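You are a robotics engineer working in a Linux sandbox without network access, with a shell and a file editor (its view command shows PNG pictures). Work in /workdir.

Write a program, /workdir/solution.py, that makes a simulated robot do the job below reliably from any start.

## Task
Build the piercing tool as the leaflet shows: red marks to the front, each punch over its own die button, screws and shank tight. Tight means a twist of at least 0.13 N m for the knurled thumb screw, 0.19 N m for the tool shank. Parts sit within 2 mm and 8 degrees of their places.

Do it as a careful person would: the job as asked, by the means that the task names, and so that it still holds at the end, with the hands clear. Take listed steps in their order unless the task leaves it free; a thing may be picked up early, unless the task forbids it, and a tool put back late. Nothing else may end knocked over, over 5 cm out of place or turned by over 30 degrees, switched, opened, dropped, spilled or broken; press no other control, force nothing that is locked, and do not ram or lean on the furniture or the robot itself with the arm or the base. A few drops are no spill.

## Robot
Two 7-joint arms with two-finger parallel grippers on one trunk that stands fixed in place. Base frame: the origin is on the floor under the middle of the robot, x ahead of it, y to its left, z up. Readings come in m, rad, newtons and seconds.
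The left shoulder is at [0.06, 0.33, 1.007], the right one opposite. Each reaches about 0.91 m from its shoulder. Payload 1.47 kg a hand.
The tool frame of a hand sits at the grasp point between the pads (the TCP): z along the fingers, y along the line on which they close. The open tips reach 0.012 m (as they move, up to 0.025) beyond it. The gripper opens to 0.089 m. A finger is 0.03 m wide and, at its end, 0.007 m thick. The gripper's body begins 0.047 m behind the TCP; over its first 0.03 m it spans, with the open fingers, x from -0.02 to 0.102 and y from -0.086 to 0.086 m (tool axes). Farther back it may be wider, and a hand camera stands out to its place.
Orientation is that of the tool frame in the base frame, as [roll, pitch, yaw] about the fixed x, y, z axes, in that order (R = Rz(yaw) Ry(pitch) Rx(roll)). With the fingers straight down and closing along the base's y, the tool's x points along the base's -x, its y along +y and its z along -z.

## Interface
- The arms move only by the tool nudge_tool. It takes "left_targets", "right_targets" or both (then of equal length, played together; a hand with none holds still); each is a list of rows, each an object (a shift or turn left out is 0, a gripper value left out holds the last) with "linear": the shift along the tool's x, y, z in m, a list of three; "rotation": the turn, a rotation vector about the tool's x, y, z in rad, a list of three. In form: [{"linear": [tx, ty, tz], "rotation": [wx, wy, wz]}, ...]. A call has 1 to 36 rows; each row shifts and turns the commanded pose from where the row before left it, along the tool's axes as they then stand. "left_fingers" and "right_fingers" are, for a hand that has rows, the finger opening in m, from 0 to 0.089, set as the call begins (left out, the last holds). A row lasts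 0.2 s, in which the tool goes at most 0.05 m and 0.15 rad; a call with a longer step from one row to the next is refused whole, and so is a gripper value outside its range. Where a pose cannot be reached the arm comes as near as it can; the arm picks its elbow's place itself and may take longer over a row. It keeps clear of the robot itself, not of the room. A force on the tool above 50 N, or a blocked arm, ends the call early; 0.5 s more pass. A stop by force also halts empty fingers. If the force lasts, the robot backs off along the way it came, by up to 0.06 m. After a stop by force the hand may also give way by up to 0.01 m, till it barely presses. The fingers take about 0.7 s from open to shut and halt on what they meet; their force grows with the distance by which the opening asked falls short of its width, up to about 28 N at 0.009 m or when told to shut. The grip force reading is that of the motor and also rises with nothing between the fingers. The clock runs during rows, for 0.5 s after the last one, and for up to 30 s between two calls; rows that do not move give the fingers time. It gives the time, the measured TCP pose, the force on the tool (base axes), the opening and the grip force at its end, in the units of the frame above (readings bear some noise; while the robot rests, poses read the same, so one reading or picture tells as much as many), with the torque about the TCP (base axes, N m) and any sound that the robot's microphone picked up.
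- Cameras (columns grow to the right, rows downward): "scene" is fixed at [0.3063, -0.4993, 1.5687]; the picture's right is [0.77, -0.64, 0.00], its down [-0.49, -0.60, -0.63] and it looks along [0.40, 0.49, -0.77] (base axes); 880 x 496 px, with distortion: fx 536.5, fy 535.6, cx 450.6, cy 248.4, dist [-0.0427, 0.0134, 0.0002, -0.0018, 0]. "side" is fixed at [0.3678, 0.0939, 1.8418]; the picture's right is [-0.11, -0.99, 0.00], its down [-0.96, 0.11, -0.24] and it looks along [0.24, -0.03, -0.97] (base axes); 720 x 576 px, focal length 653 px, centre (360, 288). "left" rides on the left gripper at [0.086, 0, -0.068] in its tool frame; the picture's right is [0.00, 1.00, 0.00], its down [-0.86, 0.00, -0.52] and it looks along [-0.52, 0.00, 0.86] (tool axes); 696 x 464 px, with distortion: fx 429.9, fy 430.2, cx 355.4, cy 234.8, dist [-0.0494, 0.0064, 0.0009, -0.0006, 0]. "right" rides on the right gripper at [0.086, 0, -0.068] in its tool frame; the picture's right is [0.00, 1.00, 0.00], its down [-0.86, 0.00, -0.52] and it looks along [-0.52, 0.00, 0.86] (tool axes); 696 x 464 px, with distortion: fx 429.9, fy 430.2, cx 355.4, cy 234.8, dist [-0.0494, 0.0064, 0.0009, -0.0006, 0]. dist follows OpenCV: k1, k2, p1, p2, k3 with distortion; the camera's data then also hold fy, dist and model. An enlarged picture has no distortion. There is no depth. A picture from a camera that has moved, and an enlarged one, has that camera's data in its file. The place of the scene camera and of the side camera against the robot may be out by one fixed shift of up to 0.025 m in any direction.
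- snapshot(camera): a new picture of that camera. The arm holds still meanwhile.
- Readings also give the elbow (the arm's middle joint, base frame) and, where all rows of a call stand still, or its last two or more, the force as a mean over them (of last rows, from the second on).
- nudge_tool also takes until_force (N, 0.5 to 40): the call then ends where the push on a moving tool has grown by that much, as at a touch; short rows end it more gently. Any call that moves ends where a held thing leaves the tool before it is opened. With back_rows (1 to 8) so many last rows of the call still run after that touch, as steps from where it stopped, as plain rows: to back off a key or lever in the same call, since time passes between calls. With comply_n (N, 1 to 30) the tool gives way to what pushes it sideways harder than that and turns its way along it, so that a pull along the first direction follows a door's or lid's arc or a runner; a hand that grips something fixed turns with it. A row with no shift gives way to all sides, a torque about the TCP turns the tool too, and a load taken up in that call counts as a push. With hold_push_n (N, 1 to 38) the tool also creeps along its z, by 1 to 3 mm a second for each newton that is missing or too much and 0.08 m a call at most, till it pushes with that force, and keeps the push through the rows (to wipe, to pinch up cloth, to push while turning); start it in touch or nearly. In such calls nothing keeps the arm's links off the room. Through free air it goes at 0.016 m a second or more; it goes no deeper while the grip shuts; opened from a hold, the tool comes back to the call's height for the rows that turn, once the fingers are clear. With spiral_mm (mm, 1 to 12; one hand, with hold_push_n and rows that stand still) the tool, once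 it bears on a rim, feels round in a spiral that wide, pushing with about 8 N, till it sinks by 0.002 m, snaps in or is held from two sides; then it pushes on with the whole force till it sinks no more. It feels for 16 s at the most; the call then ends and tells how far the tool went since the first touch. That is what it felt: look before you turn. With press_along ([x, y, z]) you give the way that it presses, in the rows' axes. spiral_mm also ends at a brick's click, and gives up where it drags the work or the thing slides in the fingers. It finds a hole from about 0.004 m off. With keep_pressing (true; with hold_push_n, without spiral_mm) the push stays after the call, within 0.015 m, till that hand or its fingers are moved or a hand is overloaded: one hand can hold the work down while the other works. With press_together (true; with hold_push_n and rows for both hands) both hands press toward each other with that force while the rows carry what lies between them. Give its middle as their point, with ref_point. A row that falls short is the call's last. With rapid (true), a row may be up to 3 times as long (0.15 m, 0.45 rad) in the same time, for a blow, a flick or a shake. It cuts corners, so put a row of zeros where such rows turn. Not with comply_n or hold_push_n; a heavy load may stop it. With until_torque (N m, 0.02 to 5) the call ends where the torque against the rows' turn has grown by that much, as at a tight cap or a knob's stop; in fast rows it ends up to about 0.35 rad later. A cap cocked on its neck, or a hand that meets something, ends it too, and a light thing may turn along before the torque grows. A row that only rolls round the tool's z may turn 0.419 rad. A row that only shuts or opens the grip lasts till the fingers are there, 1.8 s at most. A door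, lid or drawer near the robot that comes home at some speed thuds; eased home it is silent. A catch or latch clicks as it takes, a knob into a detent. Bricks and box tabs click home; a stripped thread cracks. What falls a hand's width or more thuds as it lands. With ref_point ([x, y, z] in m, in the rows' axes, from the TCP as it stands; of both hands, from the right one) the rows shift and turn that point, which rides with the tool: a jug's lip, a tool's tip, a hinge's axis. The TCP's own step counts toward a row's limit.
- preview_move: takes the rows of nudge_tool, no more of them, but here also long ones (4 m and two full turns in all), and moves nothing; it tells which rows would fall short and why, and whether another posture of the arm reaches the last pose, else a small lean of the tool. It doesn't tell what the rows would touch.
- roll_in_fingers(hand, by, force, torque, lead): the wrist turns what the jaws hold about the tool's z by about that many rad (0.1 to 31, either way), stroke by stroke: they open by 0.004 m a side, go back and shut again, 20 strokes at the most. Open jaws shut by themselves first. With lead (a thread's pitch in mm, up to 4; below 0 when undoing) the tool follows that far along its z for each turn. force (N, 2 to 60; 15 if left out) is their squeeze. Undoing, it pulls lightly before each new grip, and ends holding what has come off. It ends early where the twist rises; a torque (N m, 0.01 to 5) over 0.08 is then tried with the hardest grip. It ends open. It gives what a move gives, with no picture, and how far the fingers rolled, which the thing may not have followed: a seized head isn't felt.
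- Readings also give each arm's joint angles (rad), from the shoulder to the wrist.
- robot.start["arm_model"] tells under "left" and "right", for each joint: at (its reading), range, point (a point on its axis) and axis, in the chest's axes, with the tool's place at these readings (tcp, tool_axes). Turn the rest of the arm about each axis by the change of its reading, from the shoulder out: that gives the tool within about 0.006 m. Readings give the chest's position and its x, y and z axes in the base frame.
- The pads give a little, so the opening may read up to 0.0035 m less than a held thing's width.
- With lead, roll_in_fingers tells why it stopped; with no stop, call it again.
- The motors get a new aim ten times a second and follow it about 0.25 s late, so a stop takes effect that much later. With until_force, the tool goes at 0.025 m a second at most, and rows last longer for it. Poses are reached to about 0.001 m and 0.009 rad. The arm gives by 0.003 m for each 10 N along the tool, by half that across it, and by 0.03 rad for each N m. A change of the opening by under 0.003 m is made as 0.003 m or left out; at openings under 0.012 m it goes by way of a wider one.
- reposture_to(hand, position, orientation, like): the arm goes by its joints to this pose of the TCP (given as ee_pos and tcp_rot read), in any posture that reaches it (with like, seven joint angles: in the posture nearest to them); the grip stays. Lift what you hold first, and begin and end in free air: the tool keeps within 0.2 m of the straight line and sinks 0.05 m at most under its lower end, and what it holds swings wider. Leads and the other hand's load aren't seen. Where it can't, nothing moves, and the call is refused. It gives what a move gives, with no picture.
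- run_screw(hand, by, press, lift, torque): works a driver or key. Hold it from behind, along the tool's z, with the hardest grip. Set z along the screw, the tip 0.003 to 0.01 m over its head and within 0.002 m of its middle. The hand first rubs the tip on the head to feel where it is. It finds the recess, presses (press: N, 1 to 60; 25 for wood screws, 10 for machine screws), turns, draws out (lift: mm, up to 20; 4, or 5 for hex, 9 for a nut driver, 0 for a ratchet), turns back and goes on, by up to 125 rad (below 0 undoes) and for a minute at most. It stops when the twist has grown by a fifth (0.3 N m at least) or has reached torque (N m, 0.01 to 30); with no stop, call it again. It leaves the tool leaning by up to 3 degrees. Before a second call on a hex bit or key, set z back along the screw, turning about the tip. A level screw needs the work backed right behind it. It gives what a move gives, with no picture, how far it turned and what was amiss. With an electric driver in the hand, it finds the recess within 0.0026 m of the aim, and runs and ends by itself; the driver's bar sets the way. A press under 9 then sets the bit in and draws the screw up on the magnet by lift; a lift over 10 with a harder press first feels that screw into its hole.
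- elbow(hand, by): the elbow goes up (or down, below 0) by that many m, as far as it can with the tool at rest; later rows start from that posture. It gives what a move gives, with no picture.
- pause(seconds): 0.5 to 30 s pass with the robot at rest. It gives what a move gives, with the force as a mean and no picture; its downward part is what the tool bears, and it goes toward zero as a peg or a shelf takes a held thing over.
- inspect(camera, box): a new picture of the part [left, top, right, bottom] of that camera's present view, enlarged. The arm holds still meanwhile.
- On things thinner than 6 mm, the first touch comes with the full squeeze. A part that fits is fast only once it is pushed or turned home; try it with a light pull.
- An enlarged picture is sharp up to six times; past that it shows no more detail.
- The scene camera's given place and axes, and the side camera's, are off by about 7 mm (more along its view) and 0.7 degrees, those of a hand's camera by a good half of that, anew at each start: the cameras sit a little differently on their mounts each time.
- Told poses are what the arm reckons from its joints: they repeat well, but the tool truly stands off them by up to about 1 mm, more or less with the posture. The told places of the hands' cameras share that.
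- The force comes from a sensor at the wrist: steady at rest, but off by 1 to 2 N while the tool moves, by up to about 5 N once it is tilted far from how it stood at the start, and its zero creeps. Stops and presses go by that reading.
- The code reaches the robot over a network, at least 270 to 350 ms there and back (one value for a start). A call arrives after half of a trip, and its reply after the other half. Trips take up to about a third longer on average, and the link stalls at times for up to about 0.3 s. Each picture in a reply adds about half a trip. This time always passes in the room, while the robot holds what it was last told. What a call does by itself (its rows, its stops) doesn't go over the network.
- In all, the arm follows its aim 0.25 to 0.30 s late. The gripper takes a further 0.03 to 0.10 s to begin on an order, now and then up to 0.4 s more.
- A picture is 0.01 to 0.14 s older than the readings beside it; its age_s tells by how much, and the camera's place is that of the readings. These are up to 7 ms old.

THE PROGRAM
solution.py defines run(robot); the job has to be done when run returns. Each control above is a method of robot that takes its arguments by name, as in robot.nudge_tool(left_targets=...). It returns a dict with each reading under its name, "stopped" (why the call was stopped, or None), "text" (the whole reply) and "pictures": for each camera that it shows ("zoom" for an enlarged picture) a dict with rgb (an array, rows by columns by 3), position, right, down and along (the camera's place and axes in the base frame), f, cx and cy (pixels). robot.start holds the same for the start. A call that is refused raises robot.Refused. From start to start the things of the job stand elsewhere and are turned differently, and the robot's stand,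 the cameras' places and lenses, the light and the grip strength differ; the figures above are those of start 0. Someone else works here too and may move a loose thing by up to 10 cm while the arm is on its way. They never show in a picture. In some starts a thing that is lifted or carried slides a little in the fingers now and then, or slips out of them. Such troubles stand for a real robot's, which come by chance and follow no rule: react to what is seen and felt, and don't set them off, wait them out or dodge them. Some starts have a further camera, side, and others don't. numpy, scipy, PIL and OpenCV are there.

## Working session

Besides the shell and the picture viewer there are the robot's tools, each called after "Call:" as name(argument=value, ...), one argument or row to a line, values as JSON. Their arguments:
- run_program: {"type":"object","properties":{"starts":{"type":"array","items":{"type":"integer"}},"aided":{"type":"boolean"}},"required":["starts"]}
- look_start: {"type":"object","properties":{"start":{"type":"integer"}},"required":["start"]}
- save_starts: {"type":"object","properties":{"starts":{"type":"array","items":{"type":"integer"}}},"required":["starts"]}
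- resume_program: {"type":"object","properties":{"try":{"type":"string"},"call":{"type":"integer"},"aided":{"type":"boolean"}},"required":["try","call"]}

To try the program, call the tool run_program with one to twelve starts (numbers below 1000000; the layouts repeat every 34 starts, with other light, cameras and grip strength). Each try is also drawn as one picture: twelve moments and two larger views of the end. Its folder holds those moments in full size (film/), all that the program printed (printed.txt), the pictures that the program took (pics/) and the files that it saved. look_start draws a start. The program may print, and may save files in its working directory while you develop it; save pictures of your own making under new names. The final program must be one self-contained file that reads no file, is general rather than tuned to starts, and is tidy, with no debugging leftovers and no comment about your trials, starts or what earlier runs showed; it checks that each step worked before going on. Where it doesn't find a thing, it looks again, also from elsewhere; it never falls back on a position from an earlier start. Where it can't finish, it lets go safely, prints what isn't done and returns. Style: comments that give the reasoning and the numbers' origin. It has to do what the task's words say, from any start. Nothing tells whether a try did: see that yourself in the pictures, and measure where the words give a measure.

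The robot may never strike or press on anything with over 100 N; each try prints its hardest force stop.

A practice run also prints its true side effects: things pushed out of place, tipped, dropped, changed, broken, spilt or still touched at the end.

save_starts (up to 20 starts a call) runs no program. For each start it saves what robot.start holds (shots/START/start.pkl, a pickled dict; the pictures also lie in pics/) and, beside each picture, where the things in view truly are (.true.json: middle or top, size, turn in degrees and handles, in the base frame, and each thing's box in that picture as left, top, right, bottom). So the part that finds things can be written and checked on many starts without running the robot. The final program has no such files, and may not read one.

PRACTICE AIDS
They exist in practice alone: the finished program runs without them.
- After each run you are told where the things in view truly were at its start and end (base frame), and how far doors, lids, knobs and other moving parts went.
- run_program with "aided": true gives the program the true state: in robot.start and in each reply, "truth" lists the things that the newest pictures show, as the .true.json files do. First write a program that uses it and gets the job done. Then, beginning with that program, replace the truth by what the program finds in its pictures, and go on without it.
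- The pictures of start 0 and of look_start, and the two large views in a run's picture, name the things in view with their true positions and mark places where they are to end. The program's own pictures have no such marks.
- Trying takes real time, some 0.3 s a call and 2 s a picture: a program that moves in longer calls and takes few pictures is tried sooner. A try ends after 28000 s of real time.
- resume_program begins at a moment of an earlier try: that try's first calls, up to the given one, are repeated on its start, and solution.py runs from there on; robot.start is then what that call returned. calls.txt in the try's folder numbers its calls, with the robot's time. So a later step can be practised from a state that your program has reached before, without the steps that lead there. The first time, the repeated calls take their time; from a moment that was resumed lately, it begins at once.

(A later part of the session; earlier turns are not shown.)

View /workdir/v/m.png

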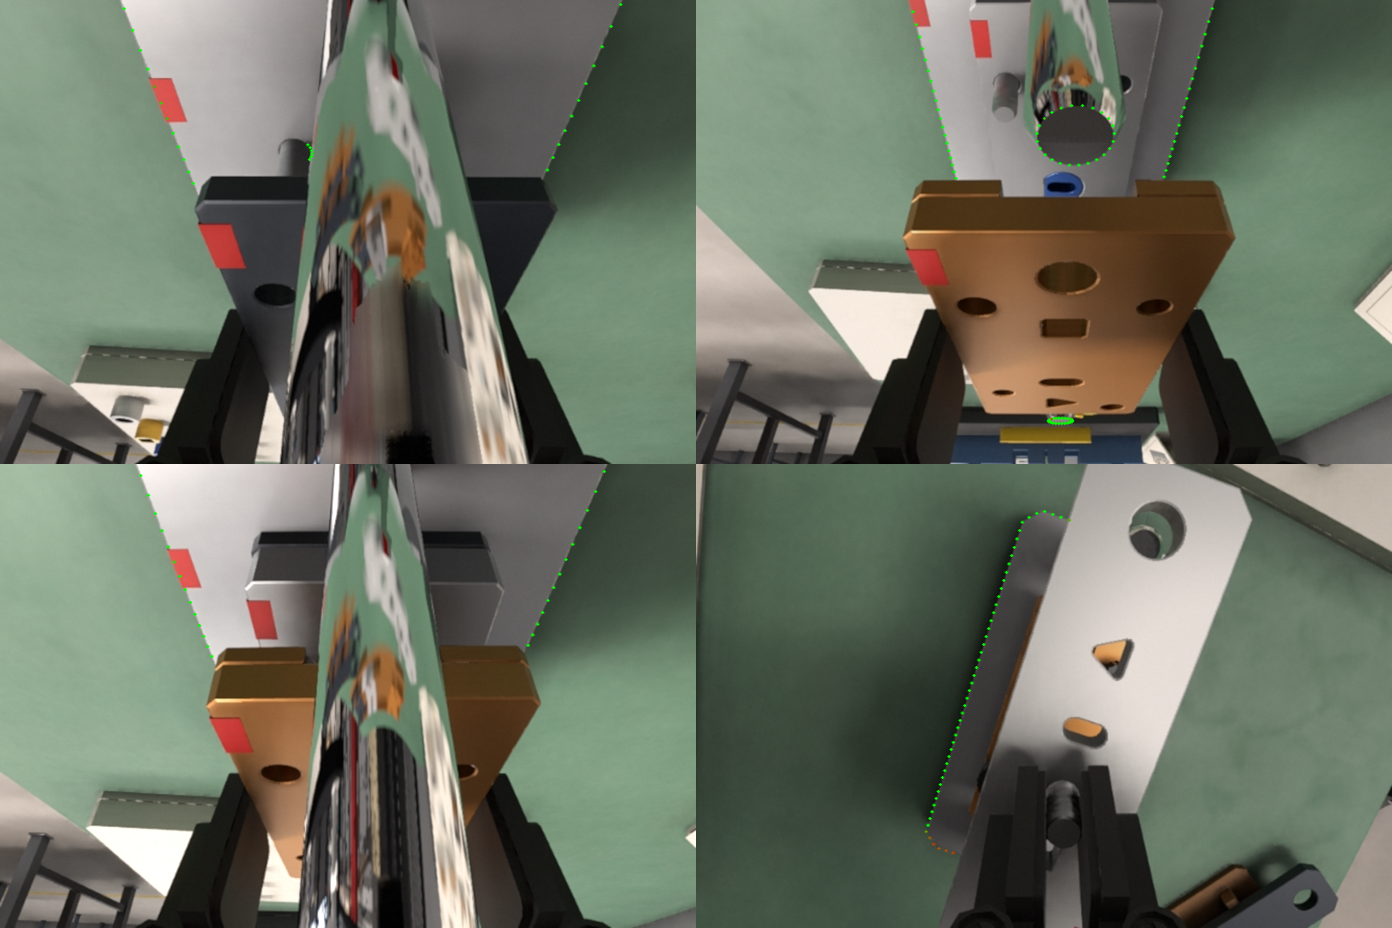

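```bash
cd /workdir && ls src dev | head -150 && wc src/*.py && cat src/a_geometry.py src/b_parts.py src/c_vision.py
```

```text
dev:
brief.sh
build.sh
common.py
dry.py
dryall.sh
e1.py
e10.py
e11.py
e12.py
e13.py
e14.py
e15.py
e16.py
e2.py
e3.py
e4.py
e5.py
e6.py
e7.py
e8.py
e9.py
ed.py
falls.py
h.py
k1.py
kin0.py
layouts.pkl
lib0.py
m1.py
m10.py
m11.py
m12.py
m13.py
m14.py
m15.py
m16.py
m17.py
m18.py
m19.py
m2.py
m20.py
m21.py
m22.py
m23.py
m24.py
m25.py
m26.py
m27.py
m28.py
m29.py
m3.py
m30.py
m31.py
m32.py
m33.py
m34.py
m35.py
m36.py
m37.py
m38.py
m39.py
m4.py
m40.py
m41.py
m42.py
m43.py
m44.py
m45.py
m46.py
m47.py
m48.py
m49.py
m5.py
m50.py
m6.py
m60.py
m61.py
m62.py
m63.py
m64.py
m65.py
m66.py
m7.py
m8.py
m9.py
mont.py
p.py
src_027
src_030
src_040
src_041
src_042
src_044
st.py
state.sh
sum.sh
true35.pkl
true41.pkl

src:
a_geometry.py
b_parts.py
c_vision.py
d_arm.py
e_grips.py
f_scene.py
g_plans.py
h_job.py
   224   1064   8712 src/a_geometry.py
   219   1668  12089 src/b_parts.py
   309   2217  16551 src/c_vision.py
   291   1946  15552 src/d_arm.py
   136   1125   7818 src/e_grips.py
   230   1822  13965 src/f_scene.py
   349   3085  23023 src/g_plans.py
   552   3713  30634 src/h_job.py
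  2310  16640 128344 total
from collections import namedtuple
from contextlib import suppress
from copy import copy
from itertools import islice, product

import cv2
import numpy as np
from scipy import fft, ndimage
from scipy.optimize import least_squares
from scipy.spatial.transform import Rotation

MM = 0.001
DEG = np.pi / 180
EX, EY, EZ = np.eye(3)


class Trouble(Exception):
    """A step did not work out as planned."""


# ---------------------------------------------------------------- geometry
# A pose is a 4 x 4 matrix; stacks of poses have leading axes.

def turn(vector):
    return Rotation.from_rotvec(vector).as_matrix()


def turn_vector(matrix):
    return Rotation.from_matrix(matrix).as_rotvec()


def pose(place=(0, 0, 0), axes=np.eye(3)):
    place, axes = np.asarray(place, float), np.asarray(axes, float)
    result = np.zeros(np.broadcast_shapes(place.shape[:-1], axes.shape[:-2]) + (4, 4))
    result[..., :3, :3], result[..., :3, 3], result[..., 3, 3] = axes, place, 1
    return result


def at_mm(x=0, y=0, z=0, yaw=0):
    return pose(np.array([x, y, z]) * MM, turn(EZ * yaw))


def inverse(frame):
    axes = np.swapaxes(frame[..., :3, :3], -1, -2)
    return pose(-(axes @ frame[..., :3, 3:])[..., 0], axes)


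def carry(frame, points):
    """Points given in a frame, in the coordinates that the frame is given in."""
    return np.asarray(points) @ frame[:3, :3].T + frame[:3, 3]


def shifted(frame, shift):
    result = frame.copy()
    result[..., :3, 3] += shift
    return result


def turned_about(frame, point, vector):
    axes = turn(vector)
    return pose(point - axes @ point, axes) @ frame


def unit(vectors):
    return vectors / (np.linalg.norm(vectors, axis=-1, keepdims=True) + 1e-12)


def wrap(angle, period=2 * np.pi):
    return (angle + period / 2) % period - period / 2


def yaw_of(frame):
    return np.arctan2(frame[..., 1, 0], frame[..., 0, 0])


def tilt_of(frame):
    return np.arccos(np.clip(frame[..., 2, 2], -1, 1))


def on_floor(frame, height):
    """The level pose under a frame, at that height."""
    return pose([*frame[:2, 3], height], turn(yaw_of(frame) * EZ))


def changed(frame, change):
    """A pose shifted along and turned about its own axes by six numbers."""
    return frame @ pose(change[:3], turn(change[3:]))


def difference(one, other):
    """The six numbers that change one pose into the other."""
    step = inverse(one) @ other
    return np.r_[step[:3, 3], turn_vector(step[:3, :3])]


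def spread_in(frame, doubt):
    """Doubts along and about the axes that a frame is given in, as a covariance in its own."""
    back = inverse(frame)
    axes = back[:3, :3]
    adjoint = np.block([[axes, np.cross(back[:3, 3], axes.T).T], [np.zeros((3, 3)), axes]])
    return adjoint @ np.diag(np.square(doubt)) @ adjoint.T


def spread_about(frame, point, doubt):
    """The same for doubts about a point of the frame's own."""
    return spread_in(shifted(frame, -carry(frame, point)), doubt)


def apart(one, other):
    """Distance and angle between two poses."""
    return np.linalg.norm(difference(one, other).reshape(2, 3), axis=1)


def leaning(azimuth, lean):
    """Tool axes with the fingers down, leaning toward azimuth, the camera on that side."""
    azimuth, lean = np.broadcast_arrays(azimuth, lean)
    out = np.stack([np.cos(azimuth), np.sin(azimuth), 0 * azimuth], -1)
    cos, sin = np.cos(lean)[..., None], np.sin(lean)[..., None]
    x, z = cos * out + sin * EZ, sin * out - cos * EZ
    return np.stack([x, np.cross(z, x), z], -1)


class Solid:
    """A box, or a cylinder about its z, for clearances and lines of sight."""

    def __init__(self, frame, half, round_=False):
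        self.frame, self.half, self.round = frame, np.asarray(half, float), round_

    def moved(self, frame):
        return Solid(frame @ self.frame, self.half, self.round)

    def distance(self, points):
        local = np.abs((points - self.frame[:3, 3]) @ self.frame[:3, :3])
        if self.round:
            local = np.stack([np.hypot(local[..., 0], local[..., 1]), local[..., 2]], -1)
        over = local - (self.half[1:] if self.round else self.half)
        return np.linalg.norm(np.maximum(over, 0), axis=-1) + np.minimum(over.max(-1), 0)

    def cut(self, starts, rays, grow=0.0):
        """At what share of their length rays enter and leave the solid, grown by that much."""
        start = (starts - self.frame[:3, 3]) @ self.frame[:3, :3]
        ray = rays @ self.frame[:3, :3] + 1e-9
        half = self.half + grow
        one, other = (-half - start) / ray, (half - start) / ray
        enter, leave = np.minimum(one, other).max(-1), np.maximum(one, other).min(-1)
        if self.round:
            start, ray = start[..., :2], ray[..., :2]
            square = (ray ** 2).sum(-1)
            middle = -(ray * start).sum(-1) / square
            spread = middle ** 2 - ((start ** 2).sum(-1) - half[0] ** 2) / square
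            spread = np.where(spread > 0, np.sqrt(np.abs(spread)), -np.inf)
            enter, leave = np.maximum(enter, middle - spread), np.minimum(leave, middle + spread)
        return enter, leave

    def hides(self, eye, points, grow):
        enter, leave = self.cut(eye, points - eye, grow)
        return np.maximum(enter, 0) < np.minimum(leave, 1)

    def surface(self, spacing):
        """Points all over the solid's surface."""
        least = 3 if self.round else 2
        lines = [np.linspace(-h, h, max(least, int(np.ceil(2 * h / spacing)) + 1)) for h in self.half]
        grid = np.stack(np.meshgrid(*lines, indexing='ij'), -1).reshape(-1, 3)
        grid = grid[(np.abs(grid) > self.half - 1e-9).any(1)]
        if self.round:
            flat = grid[:, :2]
            flat *= (np.abs(flat).max(1) / (np.linalg.norm(flat, axis=1) + 1e-12))[:, None]
        return carry(self.frame, grid)


def box(x, y, z):
    """A box between pairs of limits in mm."""
    limits = np.array([x, y, z], float) * MM
    return Solid(pose(limits.mean(1)), np.abs(limits[:, 1] - limits[:, 0]) / 2)


def post(diameter, z, x=0, y=0):
    """An upright cylinder; measures in mm."""
    half = np.array([diameter, diameter, z[1] - z[0]]) * MM / 2
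    return Solid(at_mm(x, y, (z[0] + z[1]) / 2), half, True)


class Relief:
    """The height of all that stands on the table, on a grid of 1 mm.

    What lies above the relief can be reached, and left again, straight from above.
    """
    CORNER, SIZE = np.array([0.25, -0.75]), np.array([900, 1500])

    def __init__(self, solids, floor):
        heights = np.full(self.SIZE, floor, np.float32)
        for solid in solids:
            middle = solid.frame[:2, 3] - self.CORNER
            extent = np.abs(solid.frame[:2, :3]) @ solid.half
            low, high = np.clip(np.array([middle - extent, middle + extent]) / MM + [[0], [2]],
                                0, self.SIZE).astype(int)
            cells = np.moveaxis(np.mgrid[low[0]:high[0], low[1]:high[1]], 0, -1)
            enter, leave = solid.cut(np.insert(cells * MM + self.CORNER, 2, 0, -1), EZ)
            patch = heights[low[0]:high[0], low[1]:high[1]]
            np.maximum(patch, np.where(enter < leave, leave, floor), out=patch)
        self.widened = {0: heights}

    def ground(self, x, y):
        """The height at these places of what is broad enough to bear a small part."""
        broad = cv2.morphologyEx(self.widened[0], cv2.MORPH_OPEN, np.ones((21, 21)))
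        cells = [((value - start) / MM).astype(np.float32) for value, start in zip((x, y), self.CORNER)]
        return cv2.remap(broad, cells[1], cells[0], cv2.INTER_NEAREST, borderMode=cv2.BORDER_REPLICATE)

    def rise(self, frames, points, clearance):
        """How far each frame must rise for its points to clear all within so many mm sideways."""
        if clearance not in self.widened:
            # A square and a diamond together widen by a regular octagon.
            square = round(0.41 * clearance)
            heights = cv2.dilate(self.widened[0], np.ones((2 * square + 1,) * 2))
            self.widened[clearance] = cv2.dilate(
                heights, cv2.getStructuringElement(cv2.MORPH_CROSS, (3, 3)), iterations=clearance - square)
        grid = (shifted(frames, -np.r_[self.CORNER, 0]).reshape(-1, 4, 4)[:, :3] / MM).astype(np.float32)
        points = np.insert(points, 3, 1, 1).T.astype(np.float32)
        result = np.zeros(len(grid))
        for first in range(0, len(grid), 100):
            x, y, z = np.swapaxes(grid[first:first + 100] @ points, 0, 1)
            under = cv2.remap(self.widened[clearance], y, x, cv2.INTER_NEAREST, borderMode=cv2.BORDER_REPLICATE)
            result[first:first + 100] = (under - z * MM).max(1)
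        return result.reshape(frames.shape[:-2])


# ---------------------------------------------------------------- the parts
# Measures are in mm, taken from enlarged pictures of the parts. In the frame of
# a part x runs to the right and y to the rear as the leaflet shows it; the
# origin is the middle of its underside (of the top face for the base and the tray).

def circle(diameter, x=0, y=0):
    angles = np.linspace(0, 2 * np.pi, 48, endpoint=False)
    return np.stack([np.cos(angles), np.sin(angles)], 1) * diameter / 2 + [x, y]


def chamfered(length, width, chamfer, x=0):
    a, b, c = length / 2, width / 2, chamfer
    half = np.array([[a, c - b], [a, b - c], [a - c, b], [c - a, b]])
    return np.vstack([half, -half]) + [x, 0]


def flatted(diameter, flat, x=0):
    """A circle with a flat at its front, as the die buttons and their seats have."""
    points = circle(diameter, x)
    points[:, 1] = np.maximum(points[:, 1], -flat)
    return points


def profile(kind, play, x=0):
    """The cutting profile of a punch, widened all round by play."""
    corners, radius = {'round': ([[0, 0]], 5), 'oblong': ([[0, 3], [0, -3]], 3),
                       'square': ([[4, 4], [-4, 4], [-4, -4], [4, -4]], 0.5),
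                       'triangular': ([[0, 4.3], [-4.2, -3.2], [4.2, -3.2]], 0.8)}[kind]
    points = (np.array(corners)[:, None] + circle(2 * (radius + play))).reshape(-1, 2)
    return cv2.convexHull(points.astype(np.float32))[:, 0] + np.array([x, 0.0])


def straight_sides(outline):
    """The ends of an outline's straight sides."""
    sides = np.stack([outline, np.roll(outline, 1, 0)], 1)
    return list(sides[np.linalg.norm(sides[:, 0] - sides[:, 1], axis=1) > 4])


def ribbed(diameter, heights, upright):
    """Points and directions of the ribs on a round wall: a knurl's upright ones, or a spring's coils."""
    points = np.vstack([np.insert(circle(diameter)[::2], 2, z, 1) for z in heights]) * MM
    return points, np.tile(EZ, (len(points), 1)) if upright else unit(np.cross(EZ, points))


RED, WARM, GREY, BLUE, BLACK = range(5)


class Shape:
    """What a thing looks like and the room that it takes.

    loops: (outline, height) of level edges, the top one first. walls: (outline, low, high)
    of upright walls, which show their two sides and the near half of their lower edge.
    mark: the middle of the red mark. hue: the colour of its top, and of its walls.
    lines: the ends of short, straight edges on the top, which tell how it is turned.
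    grain: ribs, whose direction is known but not their place.
    """

    def __init__(self, solids, loops, walls=(), mark=None, hue=GREY, lines=(), grain=()):
        self.solids, self.walls, self.hue, self.grain = solids, walls, hue, grain
        self.lines = [np.insert(ends, 2, loops[0][1], 1) * MM for ends in lines]
        self.mark = None if mark is None else (mark + np.outer([-3, 0, 3], EX)) * MM
        points, tangents, index = [], [], []
        for number, (corners, z) in enumerate(list(loops) + [wall[:2] for wall in walls]):
            closed = np.vstack([corners, corners[:1]])
            run = np.r_[0, np.cumsum(np.linalg.norm(np.diff(closed, axis=0), axis=1))]
            # Long outlines are sampled more thinly, so that the holes keep their say.
            count = int(np.clip(run[-1] / 1.5, 24, 130))
            where = (np.arange(count) + 0.5) * run[-1] / count
            on = [np.stack([np.interp(where + ahead, run, closed[:, 0]),
                            np.interp(where + ahead, run, closed[:, 1]), 0 * where + z], 1)
                  for ahead in (0, -0.3, 0.3)]
            points.append(on[0] * MM)
            tangents.append(unit(on[2] - on[1]))
            index.append(np.full(count, number))
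        self.points, self.tangents, self.loop = map(np.concatenate, (points, tangents, index))
        self.under = self.loop >= len(loops)
        self.hull = np.vstack([solid.surface(np.inf) for solid in solids])
        self.skin = np.vstack([solid.surface(8 * MM) for solid in solids])
        self.middle = (self.hull.min(0) + self.hull.max(0)) / 2
        # Points that show its colour: a small part may be seen from any side.
        rim = self.loop == 0
        self.face = (0.3 * self.middle + 0.7 * self.skin if walls else
                     self.points[rim] + 3 * MM * np.cross(EZ, self.tangents[rim]))

    def edges(self, eye):
        """Points, directions and loop numbers of the edges that are turned to the eye."""
        facing = (np.cross(self.tangents, EZ) * (eye - self.points)).sum(1) > 0
        keep = ~self.under | facing | (eye[2] < self.points[:, 2])
        points, tangents, loops = [self.points[keep]], [self.tangents[keep]], [self.loop[keep]]
        for number, (corners, low, high) in enumerate(self.walls):
            sight = (corners - eye[:2] / MM) @ [1, 1j]
            angles = np.angle(sight / sight.mean())
            if np.ptp(angles) < 2:
                heights = np.arange(low + 0.7, high, 1.4)
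                for corner in corners[[angles.argmin(), angles.argmax()]]:
                    points.append((np.r_[corner, 0] + heights[:, None] * EZ) * MM)
                    tangents.append(np.tile(EZ, (len(heights), 1)))
< truncated lines 443-598 >
...p1 * x * y + p2 * (r2 + 2 * x * x),
                         y * scale + 2 * p2 * x * y + p1 * (r2 + 2 * y * y)], -1)
        return bent * self.focal + self.centre

    def sees(self, points, hidden_by=()):
        """Which points lie in the picture with nothing known in front of them."""
        pixels, eye = self.project(points), self.camera[:3, 3]
        seen = ((pixels > 3) & (pixels < np.array(self.rgb.shape[1::-1]) - 4)).all(-1)
        for solid in hidden_by:
            seen &= ~solid.hides(eye, points, -0.2 * MM)
        return seen

    def colours(self, points):
        return sample(self.rgb, self.project(points)[None])[0]


def sample(image, pixels):
    pixels = pixels.astype(np.float32)
    return cv2.remap(image, pixels[..., 0], pixels[..., 1], cv2.INTER_LINEAR,
                     borderMode=cv2.BORDER_REPLICATE)


def measure_edges(view, shape, frame, blur, hidden_by=()):
    """Look to either side of each visible edge point for the picture's edge.

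    Returns the points, the directions across the line of sight in which they were
    searched, the distances to the edges found (m), how plain these are (0 to 1) and
    the loops that the points belong to.
    """
    eye = view.camera[:3, 3]
    points, tangents, loops = shape.edges(carry(inverse(frame), eye))
    points, tangents = carry(frame, points), tangents @ frame[:3, :3].T
    seen = view.sees(points, [s.moved(frame) for s in shape.solids] + list(hidden_by))
    points, tangents = points[seen], tangents[seen]
    across = unit(np.cross(tangents, points - eye))
    if not len(points):
        return points, across, np.zeros(0), np.zeros(0), loops[seen]
    pixel = np.median(np.linalg.norm(points - eye, axis=1)) / view.focal[0]
    blur = max(blur, pixel)
    step = max(0.7 * pixel, blur / 6)
    offsets = np.arange(-np.ceil(3 * blur / step), np.ceil(3 * blur / step) + 1) * step
    borders = np.r_[offsets - step / 2, offsets[-1] + step / 2]
    lines = points[:, None] + borders[:, None] * across[:, None]
    tones = sum(sample(view.tone, view.project(lines + along * tangents[:, None]))
                for along in np.array([-1, 0, 1]) * max(1.5 * pixel, 0.3 * MM)) / 3
    # Change of tone over about the width of a sharp edge.
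    change = np.linalg.norm(np.diff(tones, axis=1), axis=2) * max(1, 2.5 * pixel / step)
    # Peaks count, and a faint edge nearly as much as a strong one beside it.
    crest = (change / (ndimage.maximum_filter1d(change, 5, axis=1) + 1e-9)) ** 4
    plain = crest * change ** 2 / (change ** 2 + 0.15 ** 2)
    votes = plain * np.exp(-0.5 * (offsets / blur) ** 2)
    found = (votes ** 2 @ offsets) / ((votes ** 2).sum(1) + 1e-12)
    return points, across, found, votes.max(1), loops[seen]


# support: the share of the edges that were found. spread: the covariance of the pose in its own axes.
Fit = namedtuple('Fit', 'frame support spread')


def fit(views, shape, frame, blurs, doubt=FREE, hidden_by=()):
    """Move a shape till its edges lie on those of the pictures.

    blurs: the widths of the search (mm), round by round. doubt: how far off the first
    guess may be along and about its own axes, or the covariance of that.
    """
    spread = np.diag(np.square(doubt)) if np.ndim(doubt) == 1 else doubt
    result, prior, state = Fit(frame, 0.0, spread), np.linalg.inv(spread), np.zeros(6)
    for blur in np.asarray(blurs) * MM:
        measured = [measure_edges(view, shape, frame, blur, view.fingers + list(hidden_by)) for view in views]
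        points, across, found, plain, _ = map(np.concatenate, zip(*measured))
        if len(found) < 12:
            break
        rows = np.hstack([across @ frame[:3, :3], np.cross(points - frame[:3, 3], across) @ frame[:3, :3]])
        change = np.zeros(6)
        for _ in range(4):
            # Neighbouring points share their errors, so each counts as if it were 2 blurs off.
            weight = plain / (1 + ((found - rows @ change) / (0.5 * blur)) ** 2) / (2 * blur) ** 2
            spread = np.linalg.inv((rows.T * weight) @ rows + prior)
            change = spread @ ((rows.T * weight) @ found - prior @ state)
        state += change
        frame = changed(frame, change)
        result = Fit(frame, plain.mean(), spread)
    return result


def fit_around(view, shape, frame, doubt, hidden_by):
    """A fine fit from guesses up to 3 mm to any side, since long edges alone would hold a wrong one in place."""
    shifts = [np.array([x, y, 0]) * MM for x, y in product((0, -3, -1.5, 1.5, 3), repeat=2)]
    fits = [fit([view], shape, frame @ pose(shift), SEARCH[4:] + (0.2,), doubt, hidden_by) for shift in shifts]
    return max(fits, key=lambda found: found.support - 15 * apart(frame, found.frame)[0])


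def turned_to_lines(view, shape, frame):
    """A frame turned about its z till the shape's lines, each averaged along its length, look sharpest."""
    frames = [frame @ at_mm(yaw=yaw) for yaw in np.arange(-15, 15, 0.5) * DEG]
    total = 0
    for start, end in shape.lines:
        across = np.outer(np.arange(-0.6, 0.6, 0.07) * MM, unit(np.cross(EZ, end - start)))
        strip = np.linspace(start, end, 29)[2:-2, None] + across
        tones = np.array([sample(view.tone, view.project(carry(turned, strip))).mean(0) for turned in frames])
        sharpness = (np.diff(tones, axis=1) ** 2).sum((1, 2)) + 1e-9
        total += sharpness / sharpness.mean()
    return frames[np.argmax(total)] if shape.lines else frame


def fit_near(view, shape, frame):
    """The best fit from guesses all round a frame, as a camera may be 10 mm off its place; or None.

    A true fit finds 0.7 to 0.95 of the edges, one that has slipped along the long ones about half.
    """
    if shape is PADS:
        view = copy(view)
        view.fingers = []
    fits = []
    for shift in sorted(product(range(-12, 13, 6), repeat=3), key=np.linalg.norm):
        fits.append(fit([view], shape, frame @ at_mm(*shift), SEARCH, (0.01,) * 3 + (0.02,) * 3))
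        if fits[-1].support > 0.8:
            break
    return max((found for found in fits if found.support > 0.5), key=lambda found: found.support, default=None)


def shift_to_pads(view):
    """Shift a view's camera on its tool, in place, till it shows the open pads where they are."""
    pads = view.tool @ PADS_ON_TOOL
    found = fit_near(view, PADS, pads)
    if found:
        view.mount[:3, 3] += (pads - found.frame)[:3, 3] @ view.tool[:3, :3]


def calibrate(views, base):
    """Find where the camera of these views sits on its tool, in place, and return the base's pose.

    Each view shows the level base from another side, and the open pads at their known
    place. Told poses are off by up to 1 mm and bevels blur the base's size, hence its
    distance, so every sighting is allowed that much for itself.
    """
    mount, sightings = views[0].mount, []
    for view, shape in product(views, (BASE, PADS)):
        found = fit_near(view, shape, base if shape is BASE else view.tool @ PADS_ON_TOOL)
        if found:
            sight = np.r_[carry(inverse(found.frame), view.camera[:3, 3]), 0, 0, 0] * 0.008
            slack = np.diag(np.square([0.5 * MM] * 3 + [DEG, DEG, 0.1 * DEG if shape is BASE else DEG]))
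            weigh = np.linalg.cholesky(np.linalg.inv(found.spread + slack + np.outer(sight, sight))).T
            sightings.append((view.tool, inverse(view.camera) @ found.frame, shape is BASE, weigh))
    if sum(is_base for _, _, is_base, _ in sightings) < 2:
        raise Trouble('the base cannot be made out from close by')

    def poses(state):
        return changed(mount, state[:6]), changed(base, np.insert(state[6:], 3, [0, 0]))

    def misses(state):
        camera, place = poses(state)
        return np.concatenate([state[:6] / np.repeat([5 * MM, DEG], 3)] + [
            weigh @ difference(tool @ camera @ seen, place if is_base else tool @ PADS_ON_TOOL)
            for tool, seen, is_base, weigh in sightings])
    mount[:], base = poses(least_squares(misses, np.zeros(10), loss='soft_l1', x_scale=MM).x)
    return base


def likeness(views, shape, frame, hidden_by=(), least=0.3, lenience=0.5):
    """How well the pictures bear out a shape at a pose, from 0 to 1.

    Every loop counts alike, since the plates differ only in some of their holes. A marked
    plate must show red at its mark. least: the share of the edges that must be in sight.
    lenience: the share of the face that may have another colour than its own.
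    """
    edges, tints = [], {shape.hue: [], RED: []}
    for view in views:
        screens = view.fingers + list(hidden_by)
        edges.append(measure_edges(view, shape, frame, 0.6 * MM, screens)[3:])
        for hue, points in ((shape.hue, shape.face), (RED, shape.mark)):
            if hue is not None and points is not None:
                points = carry(frame, points)
                tints[hue] += list(hues(view.colours(points))[view.sees(points, screens), hue])
    plain, loops = map(np.concatenate, zip(*edges))
    if len(plain) < max(least * (~shape.under).sum(), 12):
        return 0.0
    numbers, counts = np.unique(loops, return_counts=True)
    score = np.average([plain[loops == number].mean() for number in numbers], weights=np.minimum(counts, 16))
    return score * np.prod([min(1, lenience + np.mean(tint)) for tint in tints.values() if tint])


def hues(rgb):
    """How RED, WARM (brass, brown board), GREY, BLUE and BLACK colours are; the green table is none of these."""
    red, green, blue = np.moveaxis(np.log(rgb + 10), -1, 0)
    warm = np.clip((red - blue - 0.3) / 0.2, 0, 1)
    grey = np.clip((0.18 - green + (red + blue) / 2) / 0.1, 0, 1) * (1 - warm)
    return np.clip(np.stack([(red - green - 1.2 * np.abs(green - blue) - 0.2) / 0.3, warm, grey,
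                             (blue - red - 0.35) / 0.2, grey * np.clip((100 - rgb.max(-1)) / 30, 0, 1)], -1), 0, 1)


class Plan:
    """Pictures redrawn as one map of the table, each spot from its steepest view.

    The map is true for what lies at one height, or that far above a relief. around: a
    spot to draw a small, fine map of from one picture, in which slanted sight is allowed for.
    """

    def __init__(self, views, height, relief=None, hidden_by=(), around=None):
        if around is None:
            self.cell, self.sight = 2 * MM, 100 * EZ
            x, y = np.meshgrid(np.arange(420, 1080) * MM, np.arange(-540, 700) * MM)
        else:
            self.cell, self.sight = 0.8 * MM, views[0].camera[:3, 3] - np.r_[around, height]
            x, y = np.meshgrid(*np.add.outer(around, np.arange(-140, 140) * self.cell / 2))
        fine = np.stack([x, y, height + (relief.ground(x, y) if relief else 0 * x)], -1)
        self.points = (fine[::2, ::2] + fine[1::2, 1::2]) / 2
        layers, steepest = np.zeros(self.points.shape[:2] + (7,), np.float32), np.zeros(self.points.shape[:2])
        for view in views:
            # Edges are taken at twice the map's grain, with their direction as a doubled angle.
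            pixels = view.project(fine)
            tone = sample(view.tone, pixels)
            slope = cv2.Sobel(tone, -1, 1, 0) / 4 + 1j * cv2.Sobel(tone, -1, 0, 1) / 4
            edge = (slope ** 2).sum(2)
            edge = edge / (np.abs(edge) + 0.09 ** 2)
            drawn = cv2.resize(np.dstack([edge.real, edge.imag, sample(view.rgb, pixels)]).astype(np.float32),
                               None, fx=0.5, fy=0.5, interpolation=cv2.INTER_AREA)
            steep = unit(view.camera[:3, 3] - self.points)[..., 2]
            better = steep > steepest
            better[better] = view.sees(self.points[better])
            better[better] = view.sees(self.points[better], view.fingers + list(hidden_by))
            steepest[better], layers[better] = steep[better], np.hstack([drawn[better, :2], hues(drawn[better, 2:])])
        layers[..., 2 + RED] = cv2.dilate(layers[..., 2 + RED], np.ones((3, 3)))
        self.size = [2 * fft.next_fast_len(length // 2 + 25, True) for length in steepest.shape]
        self.spectra = fft.rfft2(np.moveaxis(cv2.GaussianBlur(layers, (0, 0), 0.7), 2, 0), self.size)

    def scores(self, shape, frame):
        """How well a shape suits each cell of the map, at a pose that is given from that cell."""
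        def on_map(vectors):
            return vectors[:, :2] - vectors[:, 2:] * self.sight[:2] / self.sight[2]

        def cells(points):
            return np.rint(self.size[::-1] / np.array(2) - on_map(carry(frame, points)) / self.cell).astype(np.int32)

        def dots(points, weights):
            pattern = np.zeros(self.size, np.float32)
            np.add.at(pattern, tuple((cells(points)[:, ::-1] % self.size).T), weights / len(points))
            return pattern
        eye = carry(inverse(frame), self.sight)
        points, tangents = map(np.vstack, zip(shape.edges(eye)[:2], *shape.grain))
        seen = ~np.any([solid.hides(eye, points, -0.2 * MM) for solid in shape.solids], 0)
        ways = on_map(tangents[seen] @ frame[:3, :3].T) @ [1, 1j]
        edge = -np.exp(2j * np.angle(ways)) * np.abs(ways) / np.abs(ways).mean()
        patterns = {0: dots(points[seen], edge.real), 1: dots(points[seen], edge.imag)}
        if shape.walls:
            # A small part has its colour all over, and what is round it has not; but much else is grey.
            body = np.zeros(self.size, np.uint8)
            for corners, *heights in shape.walls:
                ends = np.vstack([np.insert(corners, 2, z, 1) for z in heights]) * MM
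                cv2.fillConvexPoly(body, cv2.convexHull(cells(ends)), 1)
            ring = cv2.dilate(body, np.ones((3, 3)), iterations=round(4 * MM / self.cell)) - body
            patterns[2 + shape.hue] = np.float32(0.4 * (shape.hue != GREY) * (body / body.sum() - ring / ring.sum()))
        else:
            patterns[2 + shape.hue] = dots(shape.face, 0.3)
        if shape.mark is not None:
            patterns[2 + RED] = dots(shape.mark, 0.15)
        scores = fft.irfft2(sum(self.spectra[layer] * fft.rfft2(patterns[layer]) for layer in patterns), self.size)
        return fft.ifftshift(scores)[:self.points.shape[0], :self.points.shape[1]]


def matches(plans, shape, yaws, count, posture=None):
    """The likeliest poses of a shape on maps of one area. posture: from the map, which else cuts its top."""
    posture = pose(-shape.points[0] * EZ) if posture is None else posture
    found, best = [], []
    for frame in pose(axes=turn(np.outer(yaws * DEG, EZ))) @ posture:
        scores = sum(plan.scores(shape, frame) for plan in plans)
        for _ in range(max(3, count // 3)):
            _, score, _, cell = cv2.minMaxLoc(scores)
            cv2.circle(scores, cell, 8, -9, -1)
            found.append((score, shifted(frame, plans[0].points[cell[1], cell[0]])))
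    for _, frame in sorted(found, key=lambda match: -match[0]):
        if len(best) < count and all(np.any(apart(frame, other) > (5 * plans[0].cell, 20 * DEG)) for other in best):
            best.append(frame)
    return best
```

```bash
cd /workdir && sed -n 88,219p src/b_parts.py; sed -n 1,32p src/c_vision.py
```

```text
        """Points, directions and loop numbers of the edges that are turned to the eye."""
        facing = (np.cross(self.tangents, EZ) * (eye - self.points)).sum(1) > 0
        keep = ~self.under | facing | (eye[2] < self.points[:, 2])
        points, tangents, loops = [self.points[keep]], [self.tangents[keep]], [self.loop[keep]]
        for number, (corners, low, high) in enumerate(self.walls):
            sight = (corners - eye[:2] / MM) @ [1, 1j]
            angles = np.angle(sight / sight.mean())
            if np.ptp(angles) < 2:
                heights = np.arange(low + 0.7, high, 1.4)
                for corner in corners[[angles.argmin(), angles.argmax()]]:
                    points.append((np.r_[corner, 0] + heights[:, None] * EZ) * MM)
                    tangents.append(np.tile(EZ, (len(heights), 1)))
                    loops.append(np.full(len(heights), -1 - number))
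        return np.vstack(points), np.vstack(tangents), np.concatenate(loops)


STATIONS = {'round': -43, 'square': -20, 'oblong': 20, 'triangular': 43}
DOWEL_HOLES = [(-31, -19), (49, 19)]
SCREW_HOLES = [(-31, 19), (31, -19)]
PILLARS = [-78, 78]
PILLAR_HEIGHT = 100
BASE_HEIGHT = 22
TRAY_HEIGHT = 24


def plate(length, width, height, chamfer, holes, marked=True, solids=(), loops=(), hue=GREY):
    faces = [(outline, height) for outline in [chamfered(length, width, chamfer)] + holes]
    body = box((-length / 2, length / 2), (-width / 2, width / 2), (0, height))
    return Shape([body, *solids], faces + list(loops),
                 mark=(-47, 2.5 - width / 2, height) if marked else None, hue=hue)


def fixing_holes(dowel=8.7, screw=7):
    return [circle(dowel, *at) for at in DOWEL_HOLES] + [circle(screw, *at) for at in SCREW_HOLES]


def stand(length, width, rail_x, rail_length):
    """A board with two rails, on which plates wait."""
    rails = [box((x - 4, x + 4), (-rail_length / 2, rail_length / 2), (6, 18)) for x in (-rail_x, rail_x)]
    return Shape([box((-length / 2, length / 2), (-width / 2, width / 2), (0, 6))] + rails,
                 [(chamfered(length, width, 4), 6)]
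                 + [(chamfered(8, rail_length, 0.1, x), 18) for x in (-rail_x, rail_x)], hue=WARM)


BASE = Shape(
    [box((-100, 100), (-50, 50), (-BASE_HEIGHT, 0)), box((-122, 122), (-12, 12), (-BASE_HEIGHT, -6))]
    + [post(14, (0, PILLAR_HEIGHT), x) for x in PILLARS],
    [(outline, 0) for outline in [chamfered(200, 100, 8)] + fixing_holes(8.2, 6.7)]
    + [(circle(10.2, x), PILLAR_HEIGHT) for x in PILLARS], mark=(-47, -47.5, 0))
PACKING = plate(116, 56, 6, 2, fixing_holes(8.8, 7.1) + [circle(13.5, x) for x in STATIONS.values()])
DIE = plate(116, 56, 13, 2, fixing_holes() + [flatted(18.7, 7.3, x) for x in STATIONS.values()])
STRIPPER = plate(116, 56, 12, 2, fixing_holes() + [profile(k, 0.75, x) for k, x in STATIONS.items()],
                 hue=WARM)
HOLDER = plate(190, 46, 12, 6,
               [circle(14.5, x) for x in PILLARS] + [profile(k, 0.3, x) for k, x in STATIONS.items()],
               solids=[post(10, (12, 34))], loops=[(circle(9), 34)])
BACKING = plate(190, 36, 8, 6, [circle(15.3, x) for x in PILLARS] + [circle(11.4)], marked=False)
RACK = stand(116, 336, 39, 326)
STAND = stand(120, 60, 41, 46)

DOWEL = Shape([post(8, (2, 45)), post(6, (0, 47))], [(circle(6), 47), (circle(8), 45), (circle(6), 0)],
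              [(circle(8), 2, 45)])
SCREW = Shape([post(19.3, (36, 52)), post(6, (0, 36))], [(circle(19.3), 52)],
              [(circle(19.3), 36, 52), (circle(6), 1.5, 36)], hue=BLACK)
# The top coil shows its outline at the middle of the wire, which stands 2.5 mm higher.
SPRING = Shape([post(25.6, (0, 53.5)), post(1, (53.5, 56), -10), post(1, (53.5, 56), 10)],
               [(circle(25.6), 53.5), (circle(16), 53.5)], [(circle(25.6), 2.5, 53.5)],
               hue=WARM, grain=[ribbed(25.6, range(5, 55, 5), False)])
# Its lower end is knurled and has the threaded hole.
SHANK = Shape([post(25, (0, 38.5)), post(21, (38.5, 42))], [(circle(21), 42), (circle(10), 0)],
              [(circle(25), 0, 11), (circle(25), 11, 38.5)], grain=[ribbed(25, range(2, 11, 2), True)])
COLOURS = dict(zip(STATIONS, (GREY, WARM, BLUE, BLACK)))
# A button's lower end is stepped.
BUTTONS = {kind: Shape([post(17.4, (1.5, 13), y=0.3), post(14, (0, 13))],
                       [(flatted(17.8, 6.9), 13), (profile(kind, 0.5), 13),
                        (flatted(16.2, 6.1), 0), (profile(kind, 0.7), 0)], [(flatted(18, 7), 1.5, 13)],
                       hue=hue, lines=[[(-4.8, -6.3), (4.8, -6.3)]] + straight_sides(profile(kind, 0.6)))
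           for kind, hue in COLOURS.items()}
PUNCHES = {kind: Shape([post(15.9, (44, 51.2)), post(6, (0, 44)), post(14.4, (51.2, 52))],
                       [(circle(14.4), 52), (circle(15.9), 51.2)],
                       [(circle(15.9), 44, 51.2), (profile(kind, 0), 1.5, 44)], hue=hue)
           for kind, hue in COLOURS.items()}

# Where the small parts wait on the tray; the long ones stand 18 mm deep in holes.
COLUMNS = [-75, -25, 25, 75]
TRAY_PLACES = {
    **{f'{kind} die button': (x, -110, 0) for kind, x in zip(STATIONS, COLUMNS)},
    **{f'{kind} punch': (x, -50, -18) for kind, x in zip(STATIONS, COLUMNS)},
    'left dowel pin': (-75, 5, -18), 'right dowel pin': (-25, 5, -18),
    'left thumb screw': (25, 5, -18), 'right thumb screw': (75, 5, -18),
    'left die spring': (-75, 65, 0), 'right die spring': (-17, 65, 0), 'tool shank': (40, 65, 0)}
TRAY = Shape([box((-100, 100), (-140, 140), (-TRAY_HEIGHT, 0))], [(chamfered(200, 280, 4), 0)])
# The leaflet is known by its foot; it leans back by 29 degrees.
LEAFLET = Shape([box((-225, 225), (0, 100), (0, 310)).moved(pose(axes=turn(-29 * DEG * EX)))],
                [(np.array([[-213, 0], [213, 0]]), 0)])
LEAFLET.face = np.linspace([-0.213, 0.008, 0], [0.213, 0.008, 0], 40)


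# ---------------------------------------------------------------- the hand
OPEN = 0.089


def tip_reach(gap):
    """How far the fingertips are beyond the TCP: they swing on links of 55 mm."""
    return (np.sqrt(55 ** 2 - (gap / MM / 2 - 9) ** 2) - 30) * MM


def finger_solids(gap):
    """The fingers and their links in the tool's frame, as the other hand's camera shows them."""
    inner, tip = gap / MM / 2, tip_reach(gap) / MM
    elbow = 59 + 0.38 * (gap / MM - 18) - inner
    pieces = [(15.2, (-0.2, 3), (-42, 0.3)), (16.3, (2, 7), (-42, -1)), (10, (7, 14), (-42, -4)),
              (9, (14, 20), (-45, -22)), (15, (2, 18), (-65, -37)), (8, (14, 32), (-68, -45)),
              (8, (30, elbow), (-90, -55))]
    return [box((-x, x), side * np.add(y, inner), np.add(z, tip)) for x, y, z in pieces for side in (-1, 1)]


# The two edges of each open pad that the hand camera sees against the room, in a
# frame between the pads with y toward the tips.
PADS = Shape([box((-15, 15), (-19, 19), (z, 1.06 * z)) for z in (-44.45, 44.45)],
             [(np.array(edge), z) for z in (-44.45, 44.45) for edge in ([[-15, 2], [-15, 16]], [[-12, 19], [12, 19]])])
PADS_ON_TOOL = pose(EZ * (tip_reach(OPEN) - 19 * MM), turn(EX * np.pi / 2))
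# The gripper's body, its plug, the camera and the wrist, whose knuckle may stand to any side.
HAND_BODY = [box((-23, 31), (-53, 53), (-75, -44)), box((-38, 38), (-53, 53), (-150, -75)),
             box((-59, -30), (-19, 19), (-118, -76)), box((68, 106), (-15, 15), (-110, -60)),
             post(100, (-200, -150)), post(240, (-295, -200))]
BODY_POINTS = np.vstack([solid.surface(22 * MM if solid.round else 11 * MM) for solid in HAND_BODY])


def hand_points(*gaps):
    """Points all over the hand, closer together than the thinnest obstacle, with the fingers at each gap."""
    return np.vstack([BODY_POINTS] + [solid.surface(7 * MM) for gap in gaps for solid in finger_solids(gap)])


# ---------------------------------------------------------------- vision
# How far a first guess may be off, along (m) and about (rad) the thing's own axes.
FREE = (0.03, 0.03, 0.03, 0.5, 0.5, 0.5)
LEVEL = (0.03, 0.03, 0.03, 1e-4, 1e-4, 0.5)
# Widths of the search for edges (mm), round by round, from a rough and from a good guess.
SEARCH = (3, 3, 2, 2, 1.4, 1, 0.7, 0.5, 0.35, 0.3, 0.3)
REFINE = (1, 0.7, 0.5, 0.35, 0.25, 0.2, 0.2)


class View:
    """One picture with the camera that took it."""

    def __init__(self, picture, tool, mount, gap):
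        self.tool, self.mount, self.gap = tool, mount, gap
        self.fingers = [solid.moved(tool) for solid in finger_solids(gap)]
        self.focal = np.array([picture['f'], picture.get('fy', picture['f'])])
        self.centre = np.array([picture['cx'], picture['cy']]) - 0.5
        self.lens = picture.get('dist', [0] * 5)
        self.rgb = picture['rgb'].astype(np.float32)
        # Edges are judged on a log scale, so that shade and exposure matter little;
        # the offset keeps the grain of dark areas down.
        self.tone = np.log(cv2.GaussianBlur(self.rgb, (0, 0), 0.8) + 25)

    @property
    def camera(self):
        return self.tool @ self.mount

    def project(self, points):
        local = carry(inverse(self.camera), points)
        x, y = np.moveaxis(local[..., :2] / np.maximum(local[..., 2:], 1e-3), -1, 0)
```

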